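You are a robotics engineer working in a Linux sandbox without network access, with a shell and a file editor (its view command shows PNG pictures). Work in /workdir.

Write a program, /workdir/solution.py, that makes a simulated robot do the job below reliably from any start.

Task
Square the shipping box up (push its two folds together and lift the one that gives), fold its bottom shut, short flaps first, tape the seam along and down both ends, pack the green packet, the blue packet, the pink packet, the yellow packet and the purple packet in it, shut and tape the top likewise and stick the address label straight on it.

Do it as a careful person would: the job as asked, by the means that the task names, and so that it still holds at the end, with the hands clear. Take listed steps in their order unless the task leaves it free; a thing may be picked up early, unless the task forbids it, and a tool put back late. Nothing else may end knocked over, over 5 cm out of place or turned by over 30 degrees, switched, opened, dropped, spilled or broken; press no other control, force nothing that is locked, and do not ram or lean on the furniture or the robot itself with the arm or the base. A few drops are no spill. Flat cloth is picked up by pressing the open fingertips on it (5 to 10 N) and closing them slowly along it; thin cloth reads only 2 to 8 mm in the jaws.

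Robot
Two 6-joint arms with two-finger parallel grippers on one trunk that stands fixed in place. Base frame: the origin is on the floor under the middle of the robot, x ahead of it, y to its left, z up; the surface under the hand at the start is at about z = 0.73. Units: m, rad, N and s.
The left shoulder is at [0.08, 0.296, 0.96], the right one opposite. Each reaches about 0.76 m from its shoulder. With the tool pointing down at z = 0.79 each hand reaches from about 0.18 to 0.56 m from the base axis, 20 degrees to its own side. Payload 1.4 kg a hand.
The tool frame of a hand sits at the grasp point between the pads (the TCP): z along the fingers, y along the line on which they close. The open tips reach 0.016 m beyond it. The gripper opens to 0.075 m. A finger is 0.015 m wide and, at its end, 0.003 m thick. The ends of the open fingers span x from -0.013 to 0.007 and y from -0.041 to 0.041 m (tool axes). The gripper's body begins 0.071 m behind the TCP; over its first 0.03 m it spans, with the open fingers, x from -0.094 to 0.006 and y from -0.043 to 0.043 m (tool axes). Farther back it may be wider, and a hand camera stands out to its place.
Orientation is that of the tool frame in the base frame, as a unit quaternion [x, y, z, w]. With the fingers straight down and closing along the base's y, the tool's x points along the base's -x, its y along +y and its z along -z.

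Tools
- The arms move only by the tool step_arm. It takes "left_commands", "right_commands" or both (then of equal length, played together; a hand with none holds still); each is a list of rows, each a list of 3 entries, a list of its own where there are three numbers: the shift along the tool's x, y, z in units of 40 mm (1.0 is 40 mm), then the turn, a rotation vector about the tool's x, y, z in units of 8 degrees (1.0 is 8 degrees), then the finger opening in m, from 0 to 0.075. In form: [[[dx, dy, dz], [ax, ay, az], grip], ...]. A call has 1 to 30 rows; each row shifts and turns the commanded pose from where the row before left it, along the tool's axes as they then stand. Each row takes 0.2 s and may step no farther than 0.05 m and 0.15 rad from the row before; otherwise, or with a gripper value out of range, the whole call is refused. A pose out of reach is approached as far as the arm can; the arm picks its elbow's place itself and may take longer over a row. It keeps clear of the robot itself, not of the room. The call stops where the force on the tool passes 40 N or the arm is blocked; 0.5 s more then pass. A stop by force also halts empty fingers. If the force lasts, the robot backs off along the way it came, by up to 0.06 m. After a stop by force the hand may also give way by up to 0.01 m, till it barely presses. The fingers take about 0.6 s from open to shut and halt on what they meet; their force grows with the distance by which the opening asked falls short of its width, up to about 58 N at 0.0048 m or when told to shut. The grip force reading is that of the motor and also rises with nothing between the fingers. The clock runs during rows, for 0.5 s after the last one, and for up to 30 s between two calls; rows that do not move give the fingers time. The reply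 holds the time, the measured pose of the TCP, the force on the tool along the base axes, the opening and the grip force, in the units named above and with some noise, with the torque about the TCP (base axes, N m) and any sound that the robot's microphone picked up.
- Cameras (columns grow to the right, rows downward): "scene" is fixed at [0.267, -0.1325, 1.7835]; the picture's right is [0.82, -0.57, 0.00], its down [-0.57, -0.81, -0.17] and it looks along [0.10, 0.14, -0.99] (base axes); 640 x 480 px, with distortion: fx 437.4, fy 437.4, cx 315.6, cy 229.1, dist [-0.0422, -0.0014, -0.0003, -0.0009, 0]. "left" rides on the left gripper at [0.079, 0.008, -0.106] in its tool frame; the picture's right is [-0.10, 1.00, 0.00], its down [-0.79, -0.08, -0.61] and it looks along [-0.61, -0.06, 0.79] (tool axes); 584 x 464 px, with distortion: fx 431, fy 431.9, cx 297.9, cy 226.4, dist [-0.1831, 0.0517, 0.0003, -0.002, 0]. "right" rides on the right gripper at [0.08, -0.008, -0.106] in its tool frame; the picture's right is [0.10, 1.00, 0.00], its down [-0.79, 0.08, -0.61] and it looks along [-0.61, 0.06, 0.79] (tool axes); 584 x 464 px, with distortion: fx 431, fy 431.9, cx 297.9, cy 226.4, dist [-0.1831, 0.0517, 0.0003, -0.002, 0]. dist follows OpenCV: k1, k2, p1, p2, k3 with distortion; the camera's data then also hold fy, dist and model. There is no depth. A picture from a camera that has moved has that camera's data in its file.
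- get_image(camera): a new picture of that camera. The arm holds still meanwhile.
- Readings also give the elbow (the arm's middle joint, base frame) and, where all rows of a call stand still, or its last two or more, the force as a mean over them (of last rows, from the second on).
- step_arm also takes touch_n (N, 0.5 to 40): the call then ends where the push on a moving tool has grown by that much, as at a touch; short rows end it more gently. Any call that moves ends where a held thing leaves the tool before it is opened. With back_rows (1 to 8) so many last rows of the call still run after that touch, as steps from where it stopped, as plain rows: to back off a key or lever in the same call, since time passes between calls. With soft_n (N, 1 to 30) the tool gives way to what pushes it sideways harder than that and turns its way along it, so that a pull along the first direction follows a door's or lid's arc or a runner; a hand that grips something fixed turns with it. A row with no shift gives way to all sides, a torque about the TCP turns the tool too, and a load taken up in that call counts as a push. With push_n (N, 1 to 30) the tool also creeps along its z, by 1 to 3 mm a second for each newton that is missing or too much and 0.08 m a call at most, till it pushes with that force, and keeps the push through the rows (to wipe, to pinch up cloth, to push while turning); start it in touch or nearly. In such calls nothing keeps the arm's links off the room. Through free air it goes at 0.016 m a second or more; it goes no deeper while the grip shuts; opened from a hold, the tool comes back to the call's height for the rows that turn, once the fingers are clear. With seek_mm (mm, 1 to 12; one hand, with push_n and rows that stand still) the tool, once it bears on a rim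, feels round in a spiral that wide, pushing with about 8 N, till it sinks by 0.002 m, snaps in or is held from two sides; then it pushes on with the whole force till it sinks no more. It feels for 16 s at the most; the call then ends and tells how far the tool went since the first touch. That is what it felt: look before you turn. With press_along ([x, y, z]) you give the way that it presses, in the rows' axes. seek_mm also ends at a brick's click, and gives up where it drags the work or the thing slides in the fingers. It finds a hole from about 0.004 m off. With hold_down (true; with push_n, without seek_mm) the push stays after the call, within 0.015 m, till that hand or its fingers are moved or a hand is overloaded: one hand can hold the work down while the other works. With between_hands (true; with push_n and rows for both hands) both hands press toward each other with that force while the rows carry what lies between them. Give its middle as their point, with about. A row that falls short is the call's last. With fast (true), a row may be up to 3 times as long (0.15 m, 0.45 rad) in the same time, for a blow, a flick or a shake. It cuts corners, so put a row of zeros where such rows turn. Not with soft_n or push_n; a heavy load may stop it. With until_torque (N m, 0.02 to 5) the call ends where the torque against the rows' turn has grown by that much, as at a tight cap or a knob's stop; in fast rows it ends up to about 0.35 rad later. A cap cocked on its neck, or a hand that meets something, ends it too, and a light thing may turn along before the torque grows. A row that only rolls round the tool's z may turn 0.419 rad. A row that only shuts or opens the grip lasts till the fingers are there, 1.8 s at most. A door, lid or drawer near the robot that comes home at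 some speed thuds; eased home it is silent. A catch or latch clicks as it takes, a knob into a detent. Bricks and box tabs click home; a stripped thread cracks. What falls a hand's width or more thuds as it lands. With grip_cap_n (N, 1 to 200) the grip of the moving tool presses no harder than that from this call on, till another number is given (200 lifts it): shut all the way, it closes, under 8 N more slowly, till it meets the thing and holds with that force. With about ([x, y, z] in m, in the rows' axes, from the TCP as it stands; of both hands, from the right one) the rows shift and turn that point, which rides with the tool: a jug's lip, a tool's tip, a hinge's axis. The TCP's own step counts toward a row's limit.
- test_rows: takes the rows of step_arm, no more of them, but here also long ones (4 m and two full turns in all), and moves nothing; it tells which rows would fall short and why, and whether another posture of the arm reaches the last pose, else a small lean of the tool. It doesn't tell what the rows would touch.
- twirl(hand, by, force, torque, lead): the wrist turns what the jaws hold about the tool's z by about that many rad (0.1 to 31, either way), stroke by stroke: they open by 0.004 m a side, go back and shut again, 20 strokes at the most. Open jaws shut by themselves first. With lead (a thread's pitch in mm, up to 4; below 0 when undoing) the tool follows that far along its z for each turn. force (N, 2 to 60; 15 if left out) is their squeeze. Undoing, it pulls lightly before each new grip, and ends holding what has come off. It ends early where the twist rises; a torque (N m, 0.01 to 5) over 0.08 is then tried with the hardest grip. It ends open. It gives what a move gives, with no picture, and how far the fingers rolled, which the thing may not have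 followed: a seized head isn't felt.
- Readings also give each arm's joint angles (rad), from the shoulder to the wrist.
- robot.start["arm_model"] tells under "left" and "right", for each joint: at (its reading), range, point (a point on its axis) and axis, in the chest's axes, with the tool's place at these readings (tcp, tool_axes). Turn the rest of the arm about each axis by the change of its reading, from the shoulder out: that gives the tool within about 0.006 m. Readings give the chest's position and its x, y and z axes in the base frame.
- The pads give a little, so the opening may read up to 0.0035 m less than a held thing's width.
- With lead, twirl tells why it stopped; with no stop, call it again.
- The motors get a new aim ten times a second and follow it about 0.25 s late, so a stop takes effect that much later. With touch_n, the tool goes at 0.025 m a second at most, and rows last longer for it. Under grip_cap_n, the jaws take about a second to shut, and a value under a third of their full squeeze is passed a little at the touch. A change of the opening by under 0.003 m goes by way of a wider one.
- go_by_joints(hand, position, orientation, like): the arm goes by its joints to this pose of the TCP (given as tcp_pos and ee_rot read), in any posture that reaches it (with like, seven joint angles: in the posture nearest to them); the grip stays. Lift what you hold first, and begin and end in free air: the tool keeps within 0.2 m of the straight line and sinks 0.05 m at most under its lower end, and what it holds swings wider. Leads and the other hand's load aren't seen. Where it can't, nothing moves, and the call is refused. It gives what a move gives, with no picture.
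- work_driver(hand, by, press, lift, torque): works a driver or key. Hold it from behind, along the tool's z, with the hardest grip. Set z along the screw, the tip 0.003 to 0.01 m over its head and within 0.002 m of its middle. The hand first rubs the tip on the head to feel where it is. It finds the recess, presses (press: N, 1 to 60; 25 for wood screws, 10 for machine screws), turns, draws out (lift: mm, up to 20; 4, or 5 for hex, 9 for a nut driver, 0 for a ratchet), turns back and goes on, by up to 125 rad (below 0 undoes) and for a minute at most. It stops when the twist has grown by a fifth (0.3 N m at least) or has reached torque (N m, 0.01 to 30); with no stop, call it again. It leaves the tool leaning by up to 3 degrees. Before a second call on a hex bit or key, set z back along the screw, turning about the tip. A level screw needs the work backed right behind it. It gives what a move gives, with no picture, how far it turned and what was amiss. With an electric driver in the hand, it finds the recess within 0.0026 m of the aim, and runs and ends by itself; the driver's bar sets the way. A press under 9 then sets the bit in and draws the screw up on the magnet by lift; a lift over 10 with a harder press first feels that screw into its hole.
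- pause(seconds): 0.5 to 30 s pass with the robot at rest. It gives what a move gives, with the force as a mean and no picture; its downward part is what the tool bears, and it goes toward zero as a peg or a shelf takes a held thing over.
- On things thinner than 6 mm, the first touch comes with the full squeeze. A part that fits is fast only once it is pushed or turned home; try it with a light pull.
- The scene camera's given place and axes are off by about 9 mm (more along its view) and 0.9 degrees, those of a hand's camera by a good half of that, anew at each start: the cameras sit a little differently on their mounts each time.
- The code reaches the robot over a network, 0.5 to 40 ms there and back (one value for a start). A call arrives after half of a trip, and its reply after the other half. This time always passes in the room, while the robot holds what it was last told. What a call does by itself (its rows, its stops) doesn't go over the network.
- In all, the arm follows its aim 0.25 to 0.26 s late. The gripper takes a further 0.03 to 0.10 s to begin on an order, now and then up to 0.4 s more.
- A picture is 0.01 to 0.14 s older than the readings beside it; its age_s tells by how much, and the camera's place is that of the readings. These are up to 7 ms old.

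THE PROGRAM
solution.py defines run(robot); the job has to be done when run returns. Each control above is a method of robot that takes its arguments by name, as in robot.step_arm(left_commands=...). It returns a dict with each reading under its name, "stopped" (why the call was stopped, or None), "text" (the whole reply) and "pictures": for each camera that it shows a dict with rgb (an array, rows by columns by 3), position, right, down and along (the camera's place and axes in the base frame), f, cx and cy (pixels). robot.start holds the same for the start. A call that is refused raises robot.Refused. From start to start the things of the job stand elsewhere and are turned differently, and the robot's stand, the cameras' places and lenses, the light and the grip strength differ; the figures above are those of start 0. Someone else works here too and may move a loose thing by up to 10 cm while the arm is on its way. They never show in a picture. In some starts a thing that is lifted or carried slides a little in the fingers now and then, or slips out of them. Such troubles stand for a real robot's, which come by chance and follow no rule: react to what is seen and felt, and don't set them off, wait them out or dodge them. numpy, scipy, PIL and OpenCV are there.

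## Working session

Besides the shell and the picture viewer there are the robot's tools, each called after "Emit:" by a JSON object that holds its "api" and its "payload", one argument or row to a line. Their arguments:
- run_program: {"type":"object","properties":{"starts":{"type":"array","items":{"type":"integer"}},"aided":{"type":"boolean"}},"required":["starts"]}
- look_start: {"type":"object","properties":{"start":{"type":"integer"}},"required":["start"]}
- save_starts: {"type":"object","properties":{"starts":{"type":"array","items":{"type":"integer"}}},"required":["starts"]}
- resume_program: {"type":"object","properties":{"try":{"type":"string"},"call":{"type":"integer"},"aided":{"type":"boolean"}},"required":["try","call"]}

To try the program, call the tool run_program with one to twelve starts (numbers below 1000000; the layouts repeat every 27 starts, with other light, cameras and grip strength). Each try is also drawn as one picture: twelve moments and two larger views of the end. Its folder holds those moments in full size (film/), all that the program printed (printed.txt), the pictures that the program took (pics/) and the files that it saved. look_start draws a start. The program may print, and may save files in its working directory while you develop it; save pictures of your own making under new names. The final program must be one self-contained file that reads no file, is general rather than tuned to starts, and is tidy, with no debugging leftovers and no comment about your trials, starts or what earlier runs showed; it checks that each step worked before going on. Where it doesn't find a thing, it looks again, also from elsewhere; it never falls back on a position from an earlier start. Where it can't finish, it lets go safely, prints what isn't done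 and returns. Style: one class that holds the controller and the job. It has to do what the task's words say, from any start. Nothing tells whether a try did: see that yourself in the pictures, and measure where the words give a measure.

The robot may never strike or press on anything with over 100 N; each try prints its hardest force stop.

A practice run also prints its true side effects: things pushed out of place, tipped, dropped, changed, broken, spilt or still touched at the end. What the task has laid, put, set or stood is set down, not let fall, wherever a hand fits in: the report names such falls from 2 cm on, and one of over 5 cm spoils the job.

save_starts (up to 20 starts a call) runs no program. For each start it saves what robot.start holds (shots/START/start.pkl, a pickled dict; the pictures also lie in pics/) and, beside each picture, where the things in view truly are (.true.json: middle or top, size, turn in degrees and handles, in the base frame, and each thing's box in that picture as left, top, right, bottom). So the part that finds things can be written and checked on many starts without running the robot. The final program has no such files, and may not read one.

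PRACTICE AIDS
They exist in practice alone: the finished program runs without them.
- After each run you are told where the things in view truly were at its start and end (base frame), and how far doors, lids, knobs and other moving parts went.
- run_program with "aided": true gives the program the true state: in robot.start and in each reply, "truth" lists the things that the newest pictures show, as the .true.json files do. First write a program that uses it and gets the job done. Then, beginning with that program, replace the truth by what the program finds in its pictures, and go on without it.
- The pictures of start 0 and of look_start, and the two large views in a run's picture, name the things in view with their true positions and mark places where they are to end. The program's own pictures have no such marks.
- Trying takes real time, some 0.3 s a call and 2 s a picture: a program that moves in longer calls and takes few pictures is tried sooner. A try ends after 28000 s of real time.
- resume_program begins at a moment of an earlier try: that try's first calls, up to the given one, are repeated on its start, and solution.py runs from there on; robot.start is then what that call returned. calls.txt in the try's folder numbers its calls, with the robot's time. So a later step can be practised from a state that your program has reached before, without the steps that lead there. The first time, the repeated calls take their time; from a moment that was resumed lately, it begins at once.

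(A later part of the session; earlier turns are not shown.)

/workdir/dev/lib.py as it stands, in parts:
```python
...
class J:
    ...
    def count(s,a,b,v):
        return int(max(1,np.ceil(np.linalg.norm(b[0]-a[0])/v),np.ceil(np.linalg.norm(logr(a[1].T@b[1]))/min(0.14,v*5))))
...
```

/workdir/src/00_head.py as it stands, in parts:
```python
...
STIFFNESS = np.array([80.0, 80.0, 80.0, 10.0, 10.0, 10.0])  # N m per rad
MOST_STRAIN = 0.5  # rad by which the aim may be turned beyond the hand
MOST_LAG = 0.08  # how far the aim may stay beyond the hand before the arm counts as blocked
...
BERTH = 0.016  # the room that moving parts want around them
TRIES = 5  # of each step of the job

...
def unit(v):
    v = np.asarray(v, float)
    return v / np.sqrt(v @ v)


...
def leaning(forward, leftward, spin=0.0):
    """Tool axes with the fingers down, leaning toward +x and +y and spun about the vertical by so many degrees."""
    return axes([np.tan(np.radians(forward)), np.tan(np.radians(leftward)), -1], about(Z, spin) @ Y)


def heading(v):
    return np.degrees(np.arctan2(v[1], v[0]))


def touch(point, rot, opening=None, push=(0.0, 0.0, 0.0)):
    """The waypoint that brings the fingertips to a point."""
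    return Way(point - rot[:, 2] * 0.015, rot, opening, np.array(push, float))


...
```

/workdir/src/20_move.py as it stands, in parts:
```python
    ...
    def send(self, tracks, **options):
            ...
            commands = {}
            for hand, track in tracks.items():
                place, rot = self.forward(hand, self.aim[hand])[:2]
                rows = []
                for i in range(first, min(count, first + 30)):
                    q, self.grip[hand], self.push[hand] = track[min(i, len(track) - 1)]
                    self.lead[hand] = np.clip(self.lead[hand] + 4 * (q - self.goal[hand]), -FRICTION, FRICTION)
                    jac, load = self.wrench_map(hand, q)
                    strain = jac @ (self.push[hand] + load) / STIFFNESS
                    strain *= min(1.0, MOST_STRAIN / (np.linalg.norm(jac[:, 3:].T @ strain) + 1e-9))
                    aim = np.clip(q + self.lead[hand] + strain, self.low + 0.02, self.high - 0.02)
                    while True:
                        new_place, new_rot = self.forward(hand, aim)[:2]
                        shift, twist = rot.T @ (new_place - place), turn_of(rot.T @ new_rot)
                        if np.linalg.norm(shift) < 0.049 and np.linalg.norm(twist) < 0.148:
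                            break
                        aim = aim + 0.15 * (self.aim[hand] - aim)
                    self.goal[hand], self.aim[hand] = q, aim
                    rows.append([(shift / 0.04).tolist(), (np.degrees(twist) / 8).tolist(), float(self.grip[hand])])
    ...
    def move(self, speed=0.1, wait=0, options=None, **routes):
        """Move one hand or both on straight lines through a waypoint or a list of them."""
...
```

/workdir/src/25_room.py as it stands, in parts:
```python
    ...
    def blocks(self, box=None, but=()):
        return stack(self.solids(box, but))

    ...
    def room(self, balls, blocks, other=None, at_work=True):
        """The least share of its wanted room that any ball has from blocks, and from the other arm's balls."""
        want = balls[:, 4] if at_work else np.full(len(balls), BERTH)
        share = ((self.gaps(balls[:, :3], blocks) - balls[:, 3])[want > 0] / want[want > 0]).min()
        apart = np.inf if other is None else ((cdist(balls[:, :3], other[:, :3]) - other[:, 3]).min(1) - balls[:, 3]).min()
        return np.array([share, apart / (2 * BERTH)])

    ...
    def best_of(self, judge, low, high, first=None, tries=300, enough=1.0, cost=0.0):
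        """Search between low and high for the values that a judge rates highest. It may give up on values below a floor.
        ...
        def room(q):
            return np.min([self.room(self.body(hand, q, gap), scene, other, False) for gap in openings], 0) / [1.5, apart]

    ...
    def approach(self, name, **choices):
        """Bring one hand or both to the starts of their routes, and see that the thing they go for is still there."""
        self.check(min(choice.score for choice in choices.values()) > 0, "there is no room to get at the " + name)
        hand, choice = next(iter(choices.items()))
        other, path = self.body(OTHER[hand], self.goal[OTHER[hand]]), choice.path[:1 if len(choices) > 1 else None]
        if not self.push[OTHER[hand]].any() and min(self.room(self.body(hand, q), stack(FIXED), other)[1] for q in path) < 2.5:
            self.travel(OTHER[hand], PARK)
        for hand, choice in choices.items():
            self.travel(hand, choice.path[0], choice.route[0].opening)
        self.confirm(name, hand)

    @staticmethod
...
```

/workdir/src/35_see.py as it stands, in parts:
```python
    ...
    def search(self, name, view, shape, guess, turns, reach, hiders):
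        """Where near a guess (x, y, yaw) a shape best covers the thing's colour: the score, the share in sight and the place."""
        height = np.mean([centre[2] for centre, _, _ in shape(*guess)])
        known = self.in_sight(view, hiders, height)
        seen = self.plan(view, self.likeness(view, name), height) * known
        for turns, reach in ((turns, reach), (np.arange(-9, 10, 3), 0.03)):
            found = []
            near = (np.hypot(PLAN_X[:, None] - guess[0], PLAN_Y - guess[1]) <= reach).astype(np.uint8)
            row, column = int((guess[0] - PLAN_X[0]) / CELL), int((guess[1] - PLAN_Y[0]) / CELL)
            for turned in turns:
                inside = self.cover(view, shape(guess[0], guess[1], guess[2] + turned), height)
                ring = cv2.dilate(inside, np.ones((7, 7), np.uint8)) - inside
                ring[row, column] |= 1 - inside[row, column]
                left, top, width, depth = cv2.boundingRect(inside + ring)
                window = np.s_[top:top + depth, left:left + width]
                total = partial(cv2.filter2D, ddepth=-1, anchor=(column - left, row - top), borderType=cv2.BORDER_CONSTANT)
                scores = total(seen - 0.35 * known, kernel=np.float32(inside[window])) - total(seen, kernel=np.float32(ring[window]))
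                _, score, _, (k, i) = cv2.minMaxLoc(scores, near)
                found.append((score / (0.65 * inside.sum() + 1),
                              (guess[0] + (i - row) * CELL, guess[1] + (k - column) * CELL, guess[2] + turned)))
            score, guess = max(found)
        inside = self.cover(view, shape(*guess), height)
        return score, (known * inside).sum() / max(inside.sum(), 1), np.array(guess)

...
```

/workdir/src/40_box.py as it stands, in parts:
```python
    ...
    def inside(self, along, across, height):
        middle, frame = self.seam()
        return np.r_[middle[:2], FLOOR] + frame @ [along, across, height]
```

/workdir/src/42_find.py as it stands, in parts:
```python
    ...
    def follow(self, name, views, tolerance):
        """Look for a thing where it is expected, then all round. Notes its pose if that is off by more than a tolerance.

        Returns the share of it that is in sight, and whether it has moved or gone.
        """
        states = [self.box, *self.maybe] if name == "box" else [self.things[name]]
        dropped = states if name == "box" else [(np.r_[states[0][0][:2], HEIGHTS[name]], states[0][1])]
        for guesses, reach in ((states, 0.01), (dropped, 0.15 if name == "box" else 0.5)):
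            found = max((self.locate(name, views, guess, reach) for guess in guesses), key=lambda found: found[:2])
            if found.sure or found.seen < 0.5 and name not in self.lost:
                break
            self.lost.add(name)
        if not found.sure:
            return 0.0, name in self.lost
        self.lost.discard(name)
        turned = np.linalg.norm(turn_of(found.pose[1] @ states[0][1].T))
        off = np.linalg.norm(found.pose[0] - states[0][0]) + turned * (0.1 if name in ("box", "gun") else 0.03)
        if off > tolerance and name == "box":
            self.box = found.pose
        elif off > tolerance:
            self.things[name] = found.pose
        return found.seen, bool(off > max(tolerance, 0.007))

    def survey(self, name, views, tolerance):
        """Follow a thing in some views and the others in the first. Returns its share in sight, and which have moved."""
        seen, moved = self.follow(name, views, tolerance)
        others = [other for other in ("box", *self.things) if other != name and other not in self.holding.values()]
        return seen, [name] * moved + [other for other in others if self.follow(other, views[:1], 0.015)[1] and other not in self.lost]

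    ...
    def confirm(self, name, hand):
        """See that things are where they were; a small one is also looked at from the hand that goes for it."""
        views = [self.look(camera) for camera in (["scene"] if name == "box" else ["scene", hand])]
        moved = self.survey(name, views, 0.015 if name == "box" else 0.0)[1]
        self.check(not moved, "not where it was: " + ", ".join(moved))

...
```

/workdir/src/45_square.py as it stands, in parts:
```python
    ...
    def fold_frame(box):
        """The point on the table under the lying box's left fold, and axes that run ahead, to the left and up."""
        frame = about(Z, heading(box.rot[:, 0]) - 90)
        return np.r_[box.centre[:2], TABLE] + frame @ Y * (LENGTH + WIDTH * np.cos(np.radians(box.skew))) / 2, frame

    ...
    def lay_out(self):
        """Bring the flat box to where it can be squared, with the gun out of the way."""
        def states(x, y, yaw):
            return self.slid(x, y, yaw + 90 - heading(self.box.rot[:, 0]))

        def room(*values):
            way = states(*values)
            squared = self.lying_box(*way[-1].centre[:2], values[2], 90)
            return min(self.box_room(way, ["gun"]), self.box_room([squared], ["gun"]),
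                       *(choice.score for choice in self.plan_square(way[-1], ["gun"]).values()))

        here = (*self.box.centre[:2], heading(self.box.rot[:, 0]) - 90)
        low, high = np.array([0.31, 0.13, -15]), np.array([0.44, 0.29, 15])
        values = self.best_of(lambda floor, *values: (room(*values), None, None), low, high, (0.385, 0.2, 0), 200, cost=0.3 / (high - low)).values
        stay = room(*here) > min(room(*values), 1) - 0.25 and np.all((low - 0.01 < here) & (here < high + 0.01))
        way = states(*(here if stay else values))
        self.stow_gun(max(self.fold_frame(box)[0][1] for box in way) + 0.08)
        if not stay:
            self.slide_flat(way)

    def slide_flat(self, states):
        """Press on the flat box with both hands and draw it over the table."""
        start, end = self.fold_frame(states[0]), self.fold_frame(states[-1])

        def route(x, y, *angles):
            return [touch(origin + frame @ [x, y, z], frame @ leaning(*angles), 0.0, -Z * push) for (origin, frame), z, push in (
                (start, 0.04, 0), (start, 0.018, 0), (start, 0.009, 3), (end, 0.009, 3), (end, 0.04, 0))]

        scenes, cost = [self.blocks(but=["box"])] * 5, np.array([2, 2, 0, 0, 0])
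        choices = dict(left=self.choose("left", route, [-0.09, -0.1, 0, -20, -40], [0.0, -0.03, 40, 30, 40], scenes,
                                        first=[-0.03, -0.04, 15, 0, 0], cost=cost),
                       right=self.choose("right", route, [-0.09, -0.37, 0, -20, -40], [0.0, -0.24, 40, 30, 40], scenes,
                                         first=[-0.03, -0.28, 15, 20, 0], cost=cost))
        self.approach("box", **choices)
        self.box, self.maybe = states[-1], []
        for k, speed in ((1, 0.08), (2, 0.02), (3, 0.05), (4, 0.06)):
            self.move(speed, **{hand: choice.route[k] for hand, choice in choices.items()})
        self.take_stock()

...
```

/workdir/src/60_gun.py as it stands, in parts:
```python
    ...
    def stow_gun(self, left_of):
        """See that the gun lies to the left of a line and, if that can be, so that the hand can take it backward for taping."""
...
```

```bash
cd /workdir; cat dev/dry.py; cat dev/lg.sh; grep -n "tape_seam" runs/054_start9/log.txt | cut -c1-220 | head -40
```

```text
#!/usr/bin/env python3
"""dry.py [-v] layouts... : the whole job with an ideal fake robot and no perception; worlds from dev/worlds/N.pkl"""
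import sys,os,pickle,glob,time
os.environ['OMP_NUM_THREADS']=os.environ['OPENBLAS_NUM_THREADS']='1'
import numpy as np
exec(compile(''.join(open(f).read() for f in sorted(glob.glob('/workdir/src/*.py')))+open('/workdir/dev/harness.py').read(),'sol','exec'))
DRY=True; SEE='see=1' in sys.argv
class Fake:
    Refused=ValueError
    def __init__(s,start): s.start=start; s.t=0
    def reply(s):
        d=DEV[0]; r=dict(s.start,text='',stopped=None,clock=s.t,heard='rip, rip, rip')
        for h in HANDS: r[h+'_joint angles']=list(np.insert(d.goal[h],2,0)); r[h+'_finger_gap']=d.grip[h]
        return r
    def step_arm(s,**k):
        s.t+=0.5+0.2*max(len(k.get(h+'_commands',[])) for h in HANDS); return s.reply()
    def pause(s,seconds): s.t+=seconds; return s.reply()
    def get_image(s,camera):
        d=DEV[0]; v=dict(zip(('place','rot'),d.camera_pose(camera)),name=camera); img=np.full((480,640,3) if camera=='scene' else (464,584,3),150,np.uint8)
        items=[('box',b) for b in d.panels(d.box)]+[(n,b) for n,(c,R) in d.packed.items() for b in placed(SOLIDS[n],d.box.centre+d.box.rot@c,d.box.rot@R)]
        items+=[(n,b) for n,p in d.things.items() if n not in d.holding.values() and n not in GONE for b in placed(OUTLINES[n],*(MOVED.get(n) or p))]
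        faces=[]
        for n,(c,R,h) in items:
            col=np.array([240,240,240.]) if n=='label' else 130*np.exp(1.5*np.array([HUES[n][0],0,HUES[n][1]]))
            for ax in range(3):
                for sg in(1,-1):
                    P=c+(CORNERS[CORNERS[:,ax]==sg]*h)@R.T
                    if sg*R[:,ax]@(v['place']-P[0])>0: faces.append((P[:,2].max()+(n=='label')*0.002,P,col*(0.8+0.2*abs(R[2,ax]))))
        for _,P,col in sorted(faces,key=lambda f:f[0]):
            px=d.project(v,P)
            if (px!=-99).all(): cv2.fillConvexPoly(img,cv2.convexHull((px*8).astype(np.int32)),np.clip(col,0,255).tolist(),cv2.LINE_AA,3)
        return dict(pictures={camera:dict(rgb=img)},text='')
MOVED={}; GONE=set()
class Seeing(Dev):
    def mark(s,n): Dev.mark(s,'%d_%s'%(s.layout,n))
    def check(s,c,t):
        if not c and not any(w in t for w in('missed','roller','feeder')): raise Setback(t)
class Dry(Dev):
    def take_stock(s,name='box'): s.maybe=[]; s.park()
    def confirm(s,*a): pass
    def look(s,*a): pass
    def locate(s,*a): return Sighting(False,0,1,None)
    def mark(s,n): Dev.mark(s,'%d_%s'%(s.layout,n))
    def check(s,c,t):
        if not c and not any(w in t for w in('missed','roller')): raise Setback(t)
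def dry(i,first=1,seed=0):
    os.makedirs('/tmp/dry',exist_ok=True); os.chdir('/tmp/dry')
    start=pickle.load(open('/workdir/shots/0/start.pkl','rb')); f=Fake(start); d=(Seeing if SEE else Dry)(f); d.out=open('log%d.txt'%i,'w')
    W=pickle.load(open(f'/workdir/dev/worlds/{i}.pkl' if first==1 else f'ck_{i}_{first:02d}.pkl','rb'))
    d.__dict__.update({k:unplain(v) for k,v in W.items() if k in d.__dict__ and k not in d.SKIP}); d.layout=i; d.resumed=first; d.done=0; d.K=None; d.summary=[]; d.random=np.random.default_rng(seed)
    d.grey={n:np.float32([0,0,np.log(155)]) for n in d.lens}
    d.state=f.reply(); t=time.process_time()
    try: d.work()
    except KeyboardInterrupt: pass
    except Exception: print(traceback.format_exc())
    d.mark('end')
    bad=[l.strip() for l in open('log%d.txt'%i) if 'SETBACK' in l]
    print('%2d'%i,'step',d.done,'%.0fs cpu %.0f'%(f.t,time.process_time()-t),'low:',' '.join('%s=%.2f'%x for x in d.summary if x[1]<0.6),*bad,flush=True)
if __name__=='__main__':
    A=[a for a in sys.argv[1:] if '=' not in a]; O=dict(a.split('=') for a in sys.argv[1:] if '=' in a)
    STOP=int(O.get('stop',99)); TRIES=1
    import builtins; _p=builtins.print
    def print(*a,**k):
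        if not(a and isinstance(a[0],str) and a[0].startswith('The box is')): _p(*a,**k)
    for i in (map(int,A) if A else range(int(O.get('half',0)),27,2 if 'half' in O else 1)): dry(i,int(O.get('first',1)),int(O.get('seed',0)))
#!/bin/bash
# lg.sh run start from to [grep -v pattern]
awk -v a=$3 -v b=$4 '{n=substr($1,2)+0; if(n>=a&&n<=b)print}' /workdir/runs/$1_start$2/log.txt | grep -v "seen 0.0" | grep -vE "${5:-@@}" | sed -E 's/\[ +/[/g; s/\. / /g; s/\.\]/]/g; s/ +/ /g; s/0\.([0-9]{2,3})/.\1/g' | cut -c1-${W:-210}
214:#125   tape_seam 325.2 |l [ 0.243 -0.016  1.067] e[ 6.  1. -2.] 2.0d F[ 5.  3. -0.] g21.8/60  heard: rip
216:#126   tape_seam 327.5 |l [ 0.251 -0.011  1.136] e[14.  6.  5.] 5.5d F[-1.  1. -1.] g21.8/60  
218:#127   tape_seam 329.9 |l [0.303 0.014 1.125] e[ -2.  -1. -11.] 2.0d F[-1.  2. -5.] g21.8/60  heard: snap, rip, rip
220:#128   tape_seam 334.2 |r [ 0.375 -0.028  0.927] e[-3. -2. -5.] 0.9d F[  0.  -0. -12.] g0.0/41  
222:#129   tape_seam 340.8 |l [0.561 0.133 1.097] e[ 1.  1. -3.] 1.6d F[ 2. -0. -4.] g21.8/60  heard: rip, rip, rip, rip
224:#130   tape_seam 342.1 |l [0.594 0.147 1.081] e[ 2. -0. -4.] 2.7d F[ 1.  0. -3.] g21.8/60  heard: rip
226:#131   tape_seam 343.9 |l [0.638 0.167 1.068] e[  7.   2. -17.] 5.1d F[-1.  0. -4.] g21.8/60  heard: rip
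228:#132   tape_seam 347.2 |l [0.636 0.167 1.016] e[-2. -2. -2.] 0.7d F[-7. -1. -4.] g21.8/60  heard: rip
230:#133   tape_seam 349.9 |l [0.575 0.139 1.06 ] e[ 3.  1. -1.] 0.9d F[-4. -0. -3.] g21.8/60  heard: snap
232:#134   tape_seam 351.9 |l [0.589 0.147 1.136] e[-2.  1.  5.] 1.9d F[-1.  0. -1.] g21.8/60  
234:#135   tape_seam 353.8 |r [ 0.376 -0.026  0.956] e[-2. -1.  1.] 0.7d F[ 1.  1. -1.] g0.0/42  
292:#163   tape_seam 430.4 |l [ 0.241 -0.01   1.056] e[ 6.  2. -4.] 1.7d F[5. 3. 0.] g21.7/60  
294:#164   tape_seam 432.7 |l [ 0.248 -0.006  1.129] e[12.  5.  5.] 4.9d F[-0.  1. -1.] g21.7/60  heard: rip
296:#165   tape_seam 435.0 |l [0.3   0.019 1.121] e[-4. -1. -6.] 1.6d F[ 0.  1. -6.] g21.7/60  heard: rip, rip
298:#166   tape_seam 439.4 |r [0.436 0.007 0.928] e[-1. -1. -4.] 0.8d F[  0.  -0. -12.] g0.2/46  
300:#167   tape_seam 445.9 |l [0.554 0.135 1.092] e[-0. -0. -3.] 1.0d F[ 2. -0. -5.] g21.7/60  heard: rip, rip, rip, rip
302:#168   tape_seam 447.2 |l [0.587 0.15  1.076] e[ 1.  0. -4.] 1.9d F[ 2.  0. -4.] g21.7/60  heard: rip
304:#169   tape_seam 449.2 |l [0.634 0.17  1.061] e[  8.   1. -18.] 4.4d F[-0.  0. -2.] g21.7/60  heard: rip
306:#170   tape_seam 452.5 |l [0.63  0.17  1.018] e[-1. -0.  5.] 0.5d F[-7. -1. -3.] g21.7/60  heard: rip
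308:#171   tape_seam 455.3 |l [0.57  0.142 1.056] e[3. 1. 2.] 1.3d F[-4. -0. -3.] g21.7/60  heard: rip, snap
310:#172   tape_seam 457.2 |l [0.586 0.15  1.132] e[1. 0. 8.] 3.0d F[-2.  1. -3.] g21.7/60  
312:#173   tape_seam 459.2 |r [0.435 0.007 0.955] e[-2. -1. -1.] 0.8d F[ 0. -0. -1.] g0.2/46  
```

```bash
cd /workdir; for s in 9 22 14; do echo == $s; grep -A1 "  tape_seam" runs/054_start$s/log.txt | grep -v "^--" | sed -E 's/\[ +/[/g; s/ +/ /g' | awk '/tape_seam/{h=""; if(match($0,/heard.*/))h=substr($0,RSTART); f=""; if(match($0,/F\[[^]]*\]/))f=substr($0,RSTART,RLENGTH); printf "%s %s %s %s | ",$1,$4,f,h} / T /{if(match($0,/gun slip.*/))print substr($0,RSTART); else print ""}'; done; cat /tmp/dry0.txt /tmp/dry1.txt | grep -E "^2[3-6]"
```

```text
== 9
#125 |l F[5. 3. -0.] heard: rip | gun slip [-9. 3. 2.] roller [-124. -2. -56.]
#126 |l F[-1. 1. -1.]  | gun slip [-8. 1. 1.] roller [-105. -4. 16.]
#127 |l F[-1. 2. -5.] heard: snap, rip, rip | gun slip [-10. 1. 1.] roller [-68. 4. 1.]
#128 |r F[0. -0. -12.]  | gun slip [-10. 0. 1.] roller [-67. 4. 1.]
#129 |l F[2. -0. -4.] heard: rip, rip, rip, rip | gun slip [-8. 1. -1.] roller [80. -1. 1.]
#130 |l F[1. 0. -3.] heard: rip | gun slip [-8. 1. -2.] roller [93. -2. 2.]
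#131 |l F[-1. 0. -4.] heard: rip | gun slip [-7. -1. -2.] roller [148. -3. -16.]
#132 |l F[-7. -1. -4.] heard: rip | gun slip [-10. -1. 1.] roller [132. 0. -56.]
#133 |l F[-4. -0. -3.] heard: snap | gun slip [-8. -3. 1.] roller [141. -2. -57.]
#134 |l F[-1. 0. -1.]  | gun slip [-8. -0. -2.] roller [160. -1. 18.]
#135 |r F[1. 1. -1.]  | gun slip [-8. 1. -2.] roller [160. -1. 17.]
#163 |l F[5. 3. 0.]  | gun slip [-4. 4. 2.] roller [-125. -0. -59.]
#164 |l F[-0. 1. -1.] heard: rip | gun slip [-4. 1. 1.] roller [-109. -5. 16.]
#165 |l F[0. 1. -6.] heard: rip, rip | gun slip [-6. 1. 0.] roller [-68. 2. 5.]
#166 |r F[0. -0. -12.]  | gun slip [-7. 1. 0.] roller [-67. 2. 4.]
#167 |l F[2. -0. -5.] heard: rip, rip, rip, rip | gun slip [-4. 2. -2.] roller [77. -1. 4.]
#168 |l F[2. 0. -4.] heard: rip | gun slip [-3. 1. -2.] roller [91. -1. 4.]
#169 |l F[-0. 0. -2.] heard: rip | gun slip [-4. 1. -3.] roller [148. -3. -16.]
#170 |l F[-7. -1. -3.] heard: rip | gun slip [-6. -1. -0.] roller [135. 0. -51.]
#171 |l F[-4. -0. -3.] heard: rip, snap | gun slip [-4. -4. 1.] roller [142. -2. -54.]
#172 |l F[-2. 1. -3.]  | gun slip [-4. -0. -2.] roller [165. -3. 20.]
#173 |r F[0. -0. -1.]  | gun slip [-4. -0. -2.] roller [166. -3. 20.]
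== 22
#124 |l F[4. 6. 0.]  | gun slip [-7. 1. -26.] roller [-129. 1. -56.]
#125 |l F[-0. 2. 0.]  | gun slip [-6. -2. -26.] roller [-110. 4. 8.]
#126 |l F[-0. 1. -5.]  | gun slip [-8. -0. -26.] roller [-68. 3. 5.]
#156 |l F[5. 3. -1.] heard: rip | gun slip [-7. 1. -0.] roller [-131. -2. -53.]
#157 |l F[1. -0. -1.] heard: rip | gun slip [-8. -3. -2.] roller [-111. -0. 14.]
#158 |l F[-2. 3. -5.] heard: rip | gun slip [-8. -1. -1.] roller [-69. 3. 4.]
#159 |r F[-0. -1. -12.]  | gun slip [-8. -1. -2.] roller [-68. 3. 4.]
#160 |l F[2. 1. -3.] heard: rip, rip, rip, rip | gun slip [-7. 1. -2.] roller [72. 1. 5.]
#161 |l F[2. 1. -2.] heard: rip | gun slip [-6. 1. -3.] roller [88. -0. 5.]
#162 |l F[-0. 0. -2.] heard: rip | gun slip [-6. 1. -2.] roller [150. -2. -13.]
#163 |l F[-6. -2. -2.] heard: snap, rip | gun slip [-8. -2. -1.] roller [132. 2. -52.]
#164 |l F[-4. -1. -2.] heard: snap | gun slip [-7. -4. -1.] roller [139. -1. -56.]
#165 |l F[-1. 1. -1.]  | gun slip [-6. -2. -2.] roller [160. -2. 15.]
#166 |r F[0. -1. -1.]  | gun slip [-6. -2. -2.] roller [160. -2. 15.]
== 14
#125 |l F[8. -2. -1.] heard: rip | gun slip [-3. -1. 1.] roller [-129. -0. -54.]
#126 |l F[-0. 1. -1.] heard: rip | gun slip [-4. -4. -0.] roller [-110. -3. 13.]
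#127 |l F[1. -1. -6.] heard: rip, rip | gun slip [-5. -2. -0.] roller [-68. 3. 8.]
#128 |r F[-0. 1. -13.]  | gun slip [-5. -1. -0.] roller [-67. 3. 8.]
#129 |l F[3. -1. -4.] heard: rip, rip, rip, rip | gun slip [-3. 1. -1.] roller [76. 1. 8.]
#130 |l F[3. -1. -4.]  | gun slip [-3. 2. -1.] roller [87. 2. 7.]
#131 |l F[0. -0. -2.] heard: rip | gun slip [-2. 1. -1.] roller [151. -0. -14.]
#132 |l F[-6. -2. -2.] heard: rip | gun slip [-4. -3. 0.] roller [138. -0. -49.]
#133 |l F[-4. -1. -4.] heard: snap | gun slip [-4. -4. -0.] roller [145. -3. -51.]
#134 |l F[-0. -0. -1.]  | gun slip [-4. -1. -2.] roller [164. -1. 19.]
#135 |r F[0. 1. -1.]  | gun slip [-4. -1. -2.] roller [164. -1. 19.]
24 step 13 636s cpu 102 low: 
23 step 13 629s cpu 130 low: 
25 step 13 609s cpu 92 low: 
```

```bash
cd /workdir; python3 - <<'EOF'
import re
def sub(f,a,b,n=1):
    s=open(f).read(); assert s.count(a)>=1,(f,a); assert n!=1 or s.count(a)==1,(f,a,s.count(a)); open(f,'w').write(s.replace(a,b))
# A
sub('src/35_see.py',"for turns, reach in ((turns, reach), (np.arange(-9, 10, 3), 0.03)):","for turns, reach, doubt in ((turns, reach, 0.0), (np.arange(-9, 10, 3), 0.03, 0.004)):")
sub('src/35_see.py',"found.append((score / (0.65 * inside.sum() + 1),","found.append((score / (0.65 * inside.sum() + 1) - doubt * abs(turned),")
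sub('src/42_find.py',"""        if off > tolerance and name == "box":
            self.box = found.pose
        elif off > tolerance:
            self.things[name] = found.pose
        return found.seen, bool(off > max(tolerance, 0.007))
""","""        if off > max(tolerance, 0.012 * (found.seen < 0.6 and name != "box")):
            if name == "box":
                self.box = found.pose
            else:
                self.things[name] = found.pose
        return found.seen, bool(off > max(tolerance, 0.012))
""")
sub('src/42_find.py',"self.follow(other, views[:1], 0.015)[1]","self.follow(other, views[:1], 0.02)[1]")
# B
sub('src/25_room.py',"""        self.confirm(name, hand)
""","""        before = self.things.get(name)
        self.confirm(name, hand)
        if before:
            centre, change = self.things[name][0], self.things[name][1] @ before[1].T
            choice.route[:] = [way._replace(place=centre + change @ (way.place - before[0]), rot=change @ way.rot) for way in choice.route]
""")
sub('src/25_room.py','''"""Bring one hand or both to the starts of their routes, and see that the thing they go for is still there."""''','''"""Bring one hand or both to the starts of their routes, see that the thing they go for is still there, and aim anew."""''')
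# C
sub('src/00_head.py',"MOST_STRAIN = 0.5 ","MOST_STRAIN = 0.465 ")
sub('src/20_move.py',"strain = jac @ (self.push[hand] + load) / STIFFNESS","strain = self.lead[hand] + jac @ (self.push[hand] + load) / STIFFNESS")
sub('src/20_move.py',"aim = np.clip(q + self.lead[hand] + strain,","aim = np.clip(q + strain,")
sub('src/00_head.py',"TRIES = 5 ","TRIES = 6 ")
# D
sub('src/45_square.py',"""        here = (*self.box.centre[:2], heading(self.box.rot[:, 0]) - 90)
        low, high = np.array([0.31, 0.13, -15]), np.array([0.44, 0.29, 15])
        values = self.best_of(lambda floor, *values: (room(*values), None, None), low, high, (0.385, 0.2, 0), 200, cost=0.3 / (high - low)).values
        stay = room(*here) > min(room(*values), 1) - 0.25 and np.all((low - 0.01 < here) & (here < high + 0.01))
        way = states(*(here if stay else values))
        self.stow_gun(max(self.fold_frame(box)[0][1] for box in way) + 0.08)
        if not stay:
            self.slide_flat(way)
""","""        low, high = np.array([0.31, 0.13, -15]), np.array([0.44, 0.29, 15])
        for lenience in (0.25, 0.35, 0.45):
            here = (*self.box.centre[:2], heading(self.box.rot[:, 0]) - 90)
            values = self.best_of(lambda floor, *values: (room(*values), None, None), low, high, (0.385, 0.2, 0), 200,
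                                  cost=0.3 / (high - low)).values
            stay = room(*here) > min(room(*values), 1) - lenience and np.all((low - 0.015 < here) & (here < high + 0.015))
            way = states(*(here if stay else values))
            self.stow_gun(max(self.fold_frame(box)[0][1] for box in way) + 0.08)
            if stay:
                return
            self.slide_flat(way)
""")
sub('src/45_square.py',"""            return [touch(origin + frame @ [x, y, z], frame @ leaning(*angles), 0.0, -Z * push) for (origin, frame), z, push in (
                (start, 0.04, 0), (start, 0.018, 0), (start, 0.009, 3), (end, 0.009, 3), (end, 0.04, 0))]

        scenes, cost = [self.blocks(but=["box"])] * 5, np.array([2, 2, 0, 0, 0])""","""            draw = unit(end[0] - start[0] + (end[1] - start[1]) @ [x, y, 0] + 1e-9) * 2.2 - Z * 3.5
            return [touch(origin + frame @ [x, y, z], frame @ leaning(*angles), 0.0, push) for (origin, frame), z, push in (
                (start, 0.04, 0 * Z), (start, 0.018, 0 * Z), (start, 0.009, -3.5 * Z), (start, 0.009, draw), (end, 0.009, draw),
                (end, 0.009, -2 * Z), (end, 0.04, 0 * Z))]

        scenes, cost = [self.blocks(but=["box"])] * 7, np.array([2, 2, 0, 0, 0])""")
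sub('src/45_square.py',"""        for k, speed in ((1, 0.08), (2, 0.02), (3, 0.05), (4, 0.06)):
            self.move(speed, **{hand: choice.route[k] for hand, choice in choices.items()})""","""        for part, speed in ((slice(1, 2), 0.08), (slice(2, 3), 0.02), (slice(3, None), 0.05)):
            self.move(speed, **{hand: choice.route[part] for hand, choice in choices.items()})""")
EOF
grep -n "FRICTION\|def drag" src/*.py | head; grep -n "slide_flat" -A3 runs/054_start*/log.txt | grep -E "slide_flat|T box" | cut -c1-230 | head -24
```

```text
src/00_head.py:27:FRICTION = np.array([0.005, 0.012, 0.0125, 0.009, 0.008, 0.007])  # rad by which a joint trails its aim
src/20_move.py:15:        trust = 1 / (STIFFNESS * FRICTION)
src/20_move.py:34:                    self.lead[hand] = np.clip(self.lead[hand] + 4 * (q - self.goal[hand]), -FRICTION, FRICTION)
src/70_pack.py:37:    def drag(self, name, places):
runs/054_start0/log.txt:76:#61 APPROACH slide_flat box left 1.00 [-0.03 -0.04 15.    0.    0.  ] right 1.00 [-0.03 -0.28 15.   20.    0.  ]
runs/054_start0/log.txt:81:#65   slide_flat 116.0 |l [0.375 0.315 0.761] e[-1. -2. -1.] 0.1d F[-0.  0. -0.] g0.1/45 |r [0.393 0.075 0.76 ] e[-3.  2. -2.] 0.5d F[ 0. -0.  0.] g0.0/45  
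runs/054_start0/log.txt-82-#65       T box [0.422 0.157 0.737] d[ 56. -61.   1.] rot[ 0. -0. 10.] skew 2 0 -0 0 0
runs/054_start0/log.txt:83:#66   slide_flat 117.1 |l [0.373 0.315 0.756] e[-3. -2.  2.] 0.2d F[ 1.  0. -7.] g0.1/45 |r [0.392 0.074 0.759] e[-3.  1.  6.] 0.4d F[ 1.  1. -5.] g0.0/44  
runs/054_start0/log.txt-84-#66       T box [0.422 0.157 0.737] d[ 56. -61.   0.] rot[-0. -0. 10.] skew 2 0 -0 0 0
runs/054_start0/log.txt:85:#67   slide_flat 119.8 |l [0.355 0.378 0.757] e[ 7. -7.  3.] 2.9d F[-1.  2. -4.] g0.1/45 |r [0.339 0.135 0.759] e[14. -7.  6.] 2.9d F[-2.  2. -6.] g0.0/45  
runs/054_start0/log.txt-86-#67       T box [0.388 0.208 0.737] d[ 21. -10.   1.] rot[ 0. -0.  3.] skew 2 0 -0 0 0
runs/054_start0/log.txt:87:#68   slide_flat 120.9 |l [0.351 0.383 0.786] e[ 2. -2.  1.] 1.1d F[0. 1. 0.] g0.1/45 |r [0.329 0.14  0.782] e[ 3. -2. -2.] 0.9d F[-1.  0.  1.] g0.0/44  
runs/054_start0/log.txt-88-#68       T box [0.385 0.208 0.737] d[ 19. -10.   1.] rot[ 0. -0.  2.] skew 2 0 -0 0 0
runs/054_start0/log.txt:137:#96 APPROACH slide_flat box left 1.00 [-0.03 -0.04 15.    0.    0.  ] right 1.00 [-0.03 -0.28 15.   20.    0.  ]
runs/054_start0/log.txt:141:#100   slide_flat 183.2 |l [0.359 0.371 0.76 ] e[-3. -2. -2.] 0.3d F[-0.  0.  1.] g0.1/39 |r [0.345 0.127 0.761] e[-3. -1. -1.] 0.3d F[-0. -0.  0.] g0.0/44  
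runs/054_start0/log.txt-142-#100       T box [0.386 0.208 0.737] d[ -1. -59.   1.] rot[ 0. -0. -3.] skew 2 0 -0 0 0
runs/054_start0/log.txt:143:#101   slide_flat 184.3 |l [0.358 0.371 0.755] e[-4. -2.  2.] 0.6d F[ 1.  0. -7.] g0.1/39 |r [0.345 0.126 0.758] e[-2. -3.  6.] 0.5d F[ 1.  2. -6.] g0.0/45  
runs/054_start0/log.txt-144-#101       T box [0.386 0.208 0.737] d[ -1. -59.   0.] rot[-0. -0. -3.] skew 2 0 -0 0 0
runs/054_start0/log.txt:145:#102   slide_flat 186.1 |l [0.356 0.422 0.756] e[ 4. -9.  3.] 2.5d F[-0.  2. -6.] g0.1/39 |r [0.355 0.176 0.759] e[  3. -11.   7.] 1.9d F[ 0.  4. -7.] g0.0/44  
runs/054_start0/log.txt-146-#102       T box [0.393 0.256 0.737] d[  6. -11.   1.] rot[ 0. -0. -1.] skew 2 0 -0 0 0
runs/054_start0/log.txt:147:#103   slide_flat 187.2 |l [0.355 0.428 0.786] e[ 3. -4.  1.] 1.0d F[-0.  1.  0.] g0.1/38 |r [0.355 0.183 0.778] e[ 2. -4. -6.] 0.5d F[-1. -0.  1.] g0.0/45  
runs/054_start0/log.txt-148-#103       T box [0.392 0.258 0.737] d[ 6. -9.  1.] rot[ 0. -0. -1.] skew 2 0 -0 0 0
runs/054_start0/log.txt:190:#123 APPROACH slide_flat box left 1.00 [-0.03 -0.04 15.    0.    0.  ] right 1.00 [-0.03 -0.28 15.   20.    0.  ]
runs/054_start0/log.txt:195:#127   slide_flat 244.9 |l [0.357 0.423 0.761] e[-2.  0. -2.] 0.5d F[ 0. -0.  0.] g0.2/45 |r [0.353 0.177 0.762] e[-1. -2.  1.] 0.2d F[-0.  0. -1.] g0.0/44  
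runs/054_start0/log.txt-196-#127       T box [0.389 0.259 0.737] d[22. 45.  0.] rot[ 0. -0.  5.] skew 2 0 0 0 0
runs/054_start0/log.txt:197:#128   slide_flat 246.2 |l [0.356 0.423 0.756] e[-3.  0.  2.] 0.5d F[ 1. -0. -6.] g0.2/45 |r [0.352 0.176 0.759] e[-2. -2.  6.] 0.4d F[ 0.  2. -6.] g0.0/45  
runs/054_start0/log.txt-198-#128       T box [0.389 0.259 0.737] d[22. 45.  0.] rot[-0. -0.  5.] skew 2 0 0 0 0
runs/054_start0/log.txt:199:#129   slide_flat 247.7 |l [0.356 0.392 0.757] e[ 5. 10.  3.] 2.9d F[ 0. -2. -4.] g0.2/45 |r [0.333 0.147 0.76 ] e[8. 8. 7.] 3.4d F[-1. -2. -3.] g0.0/44  
```

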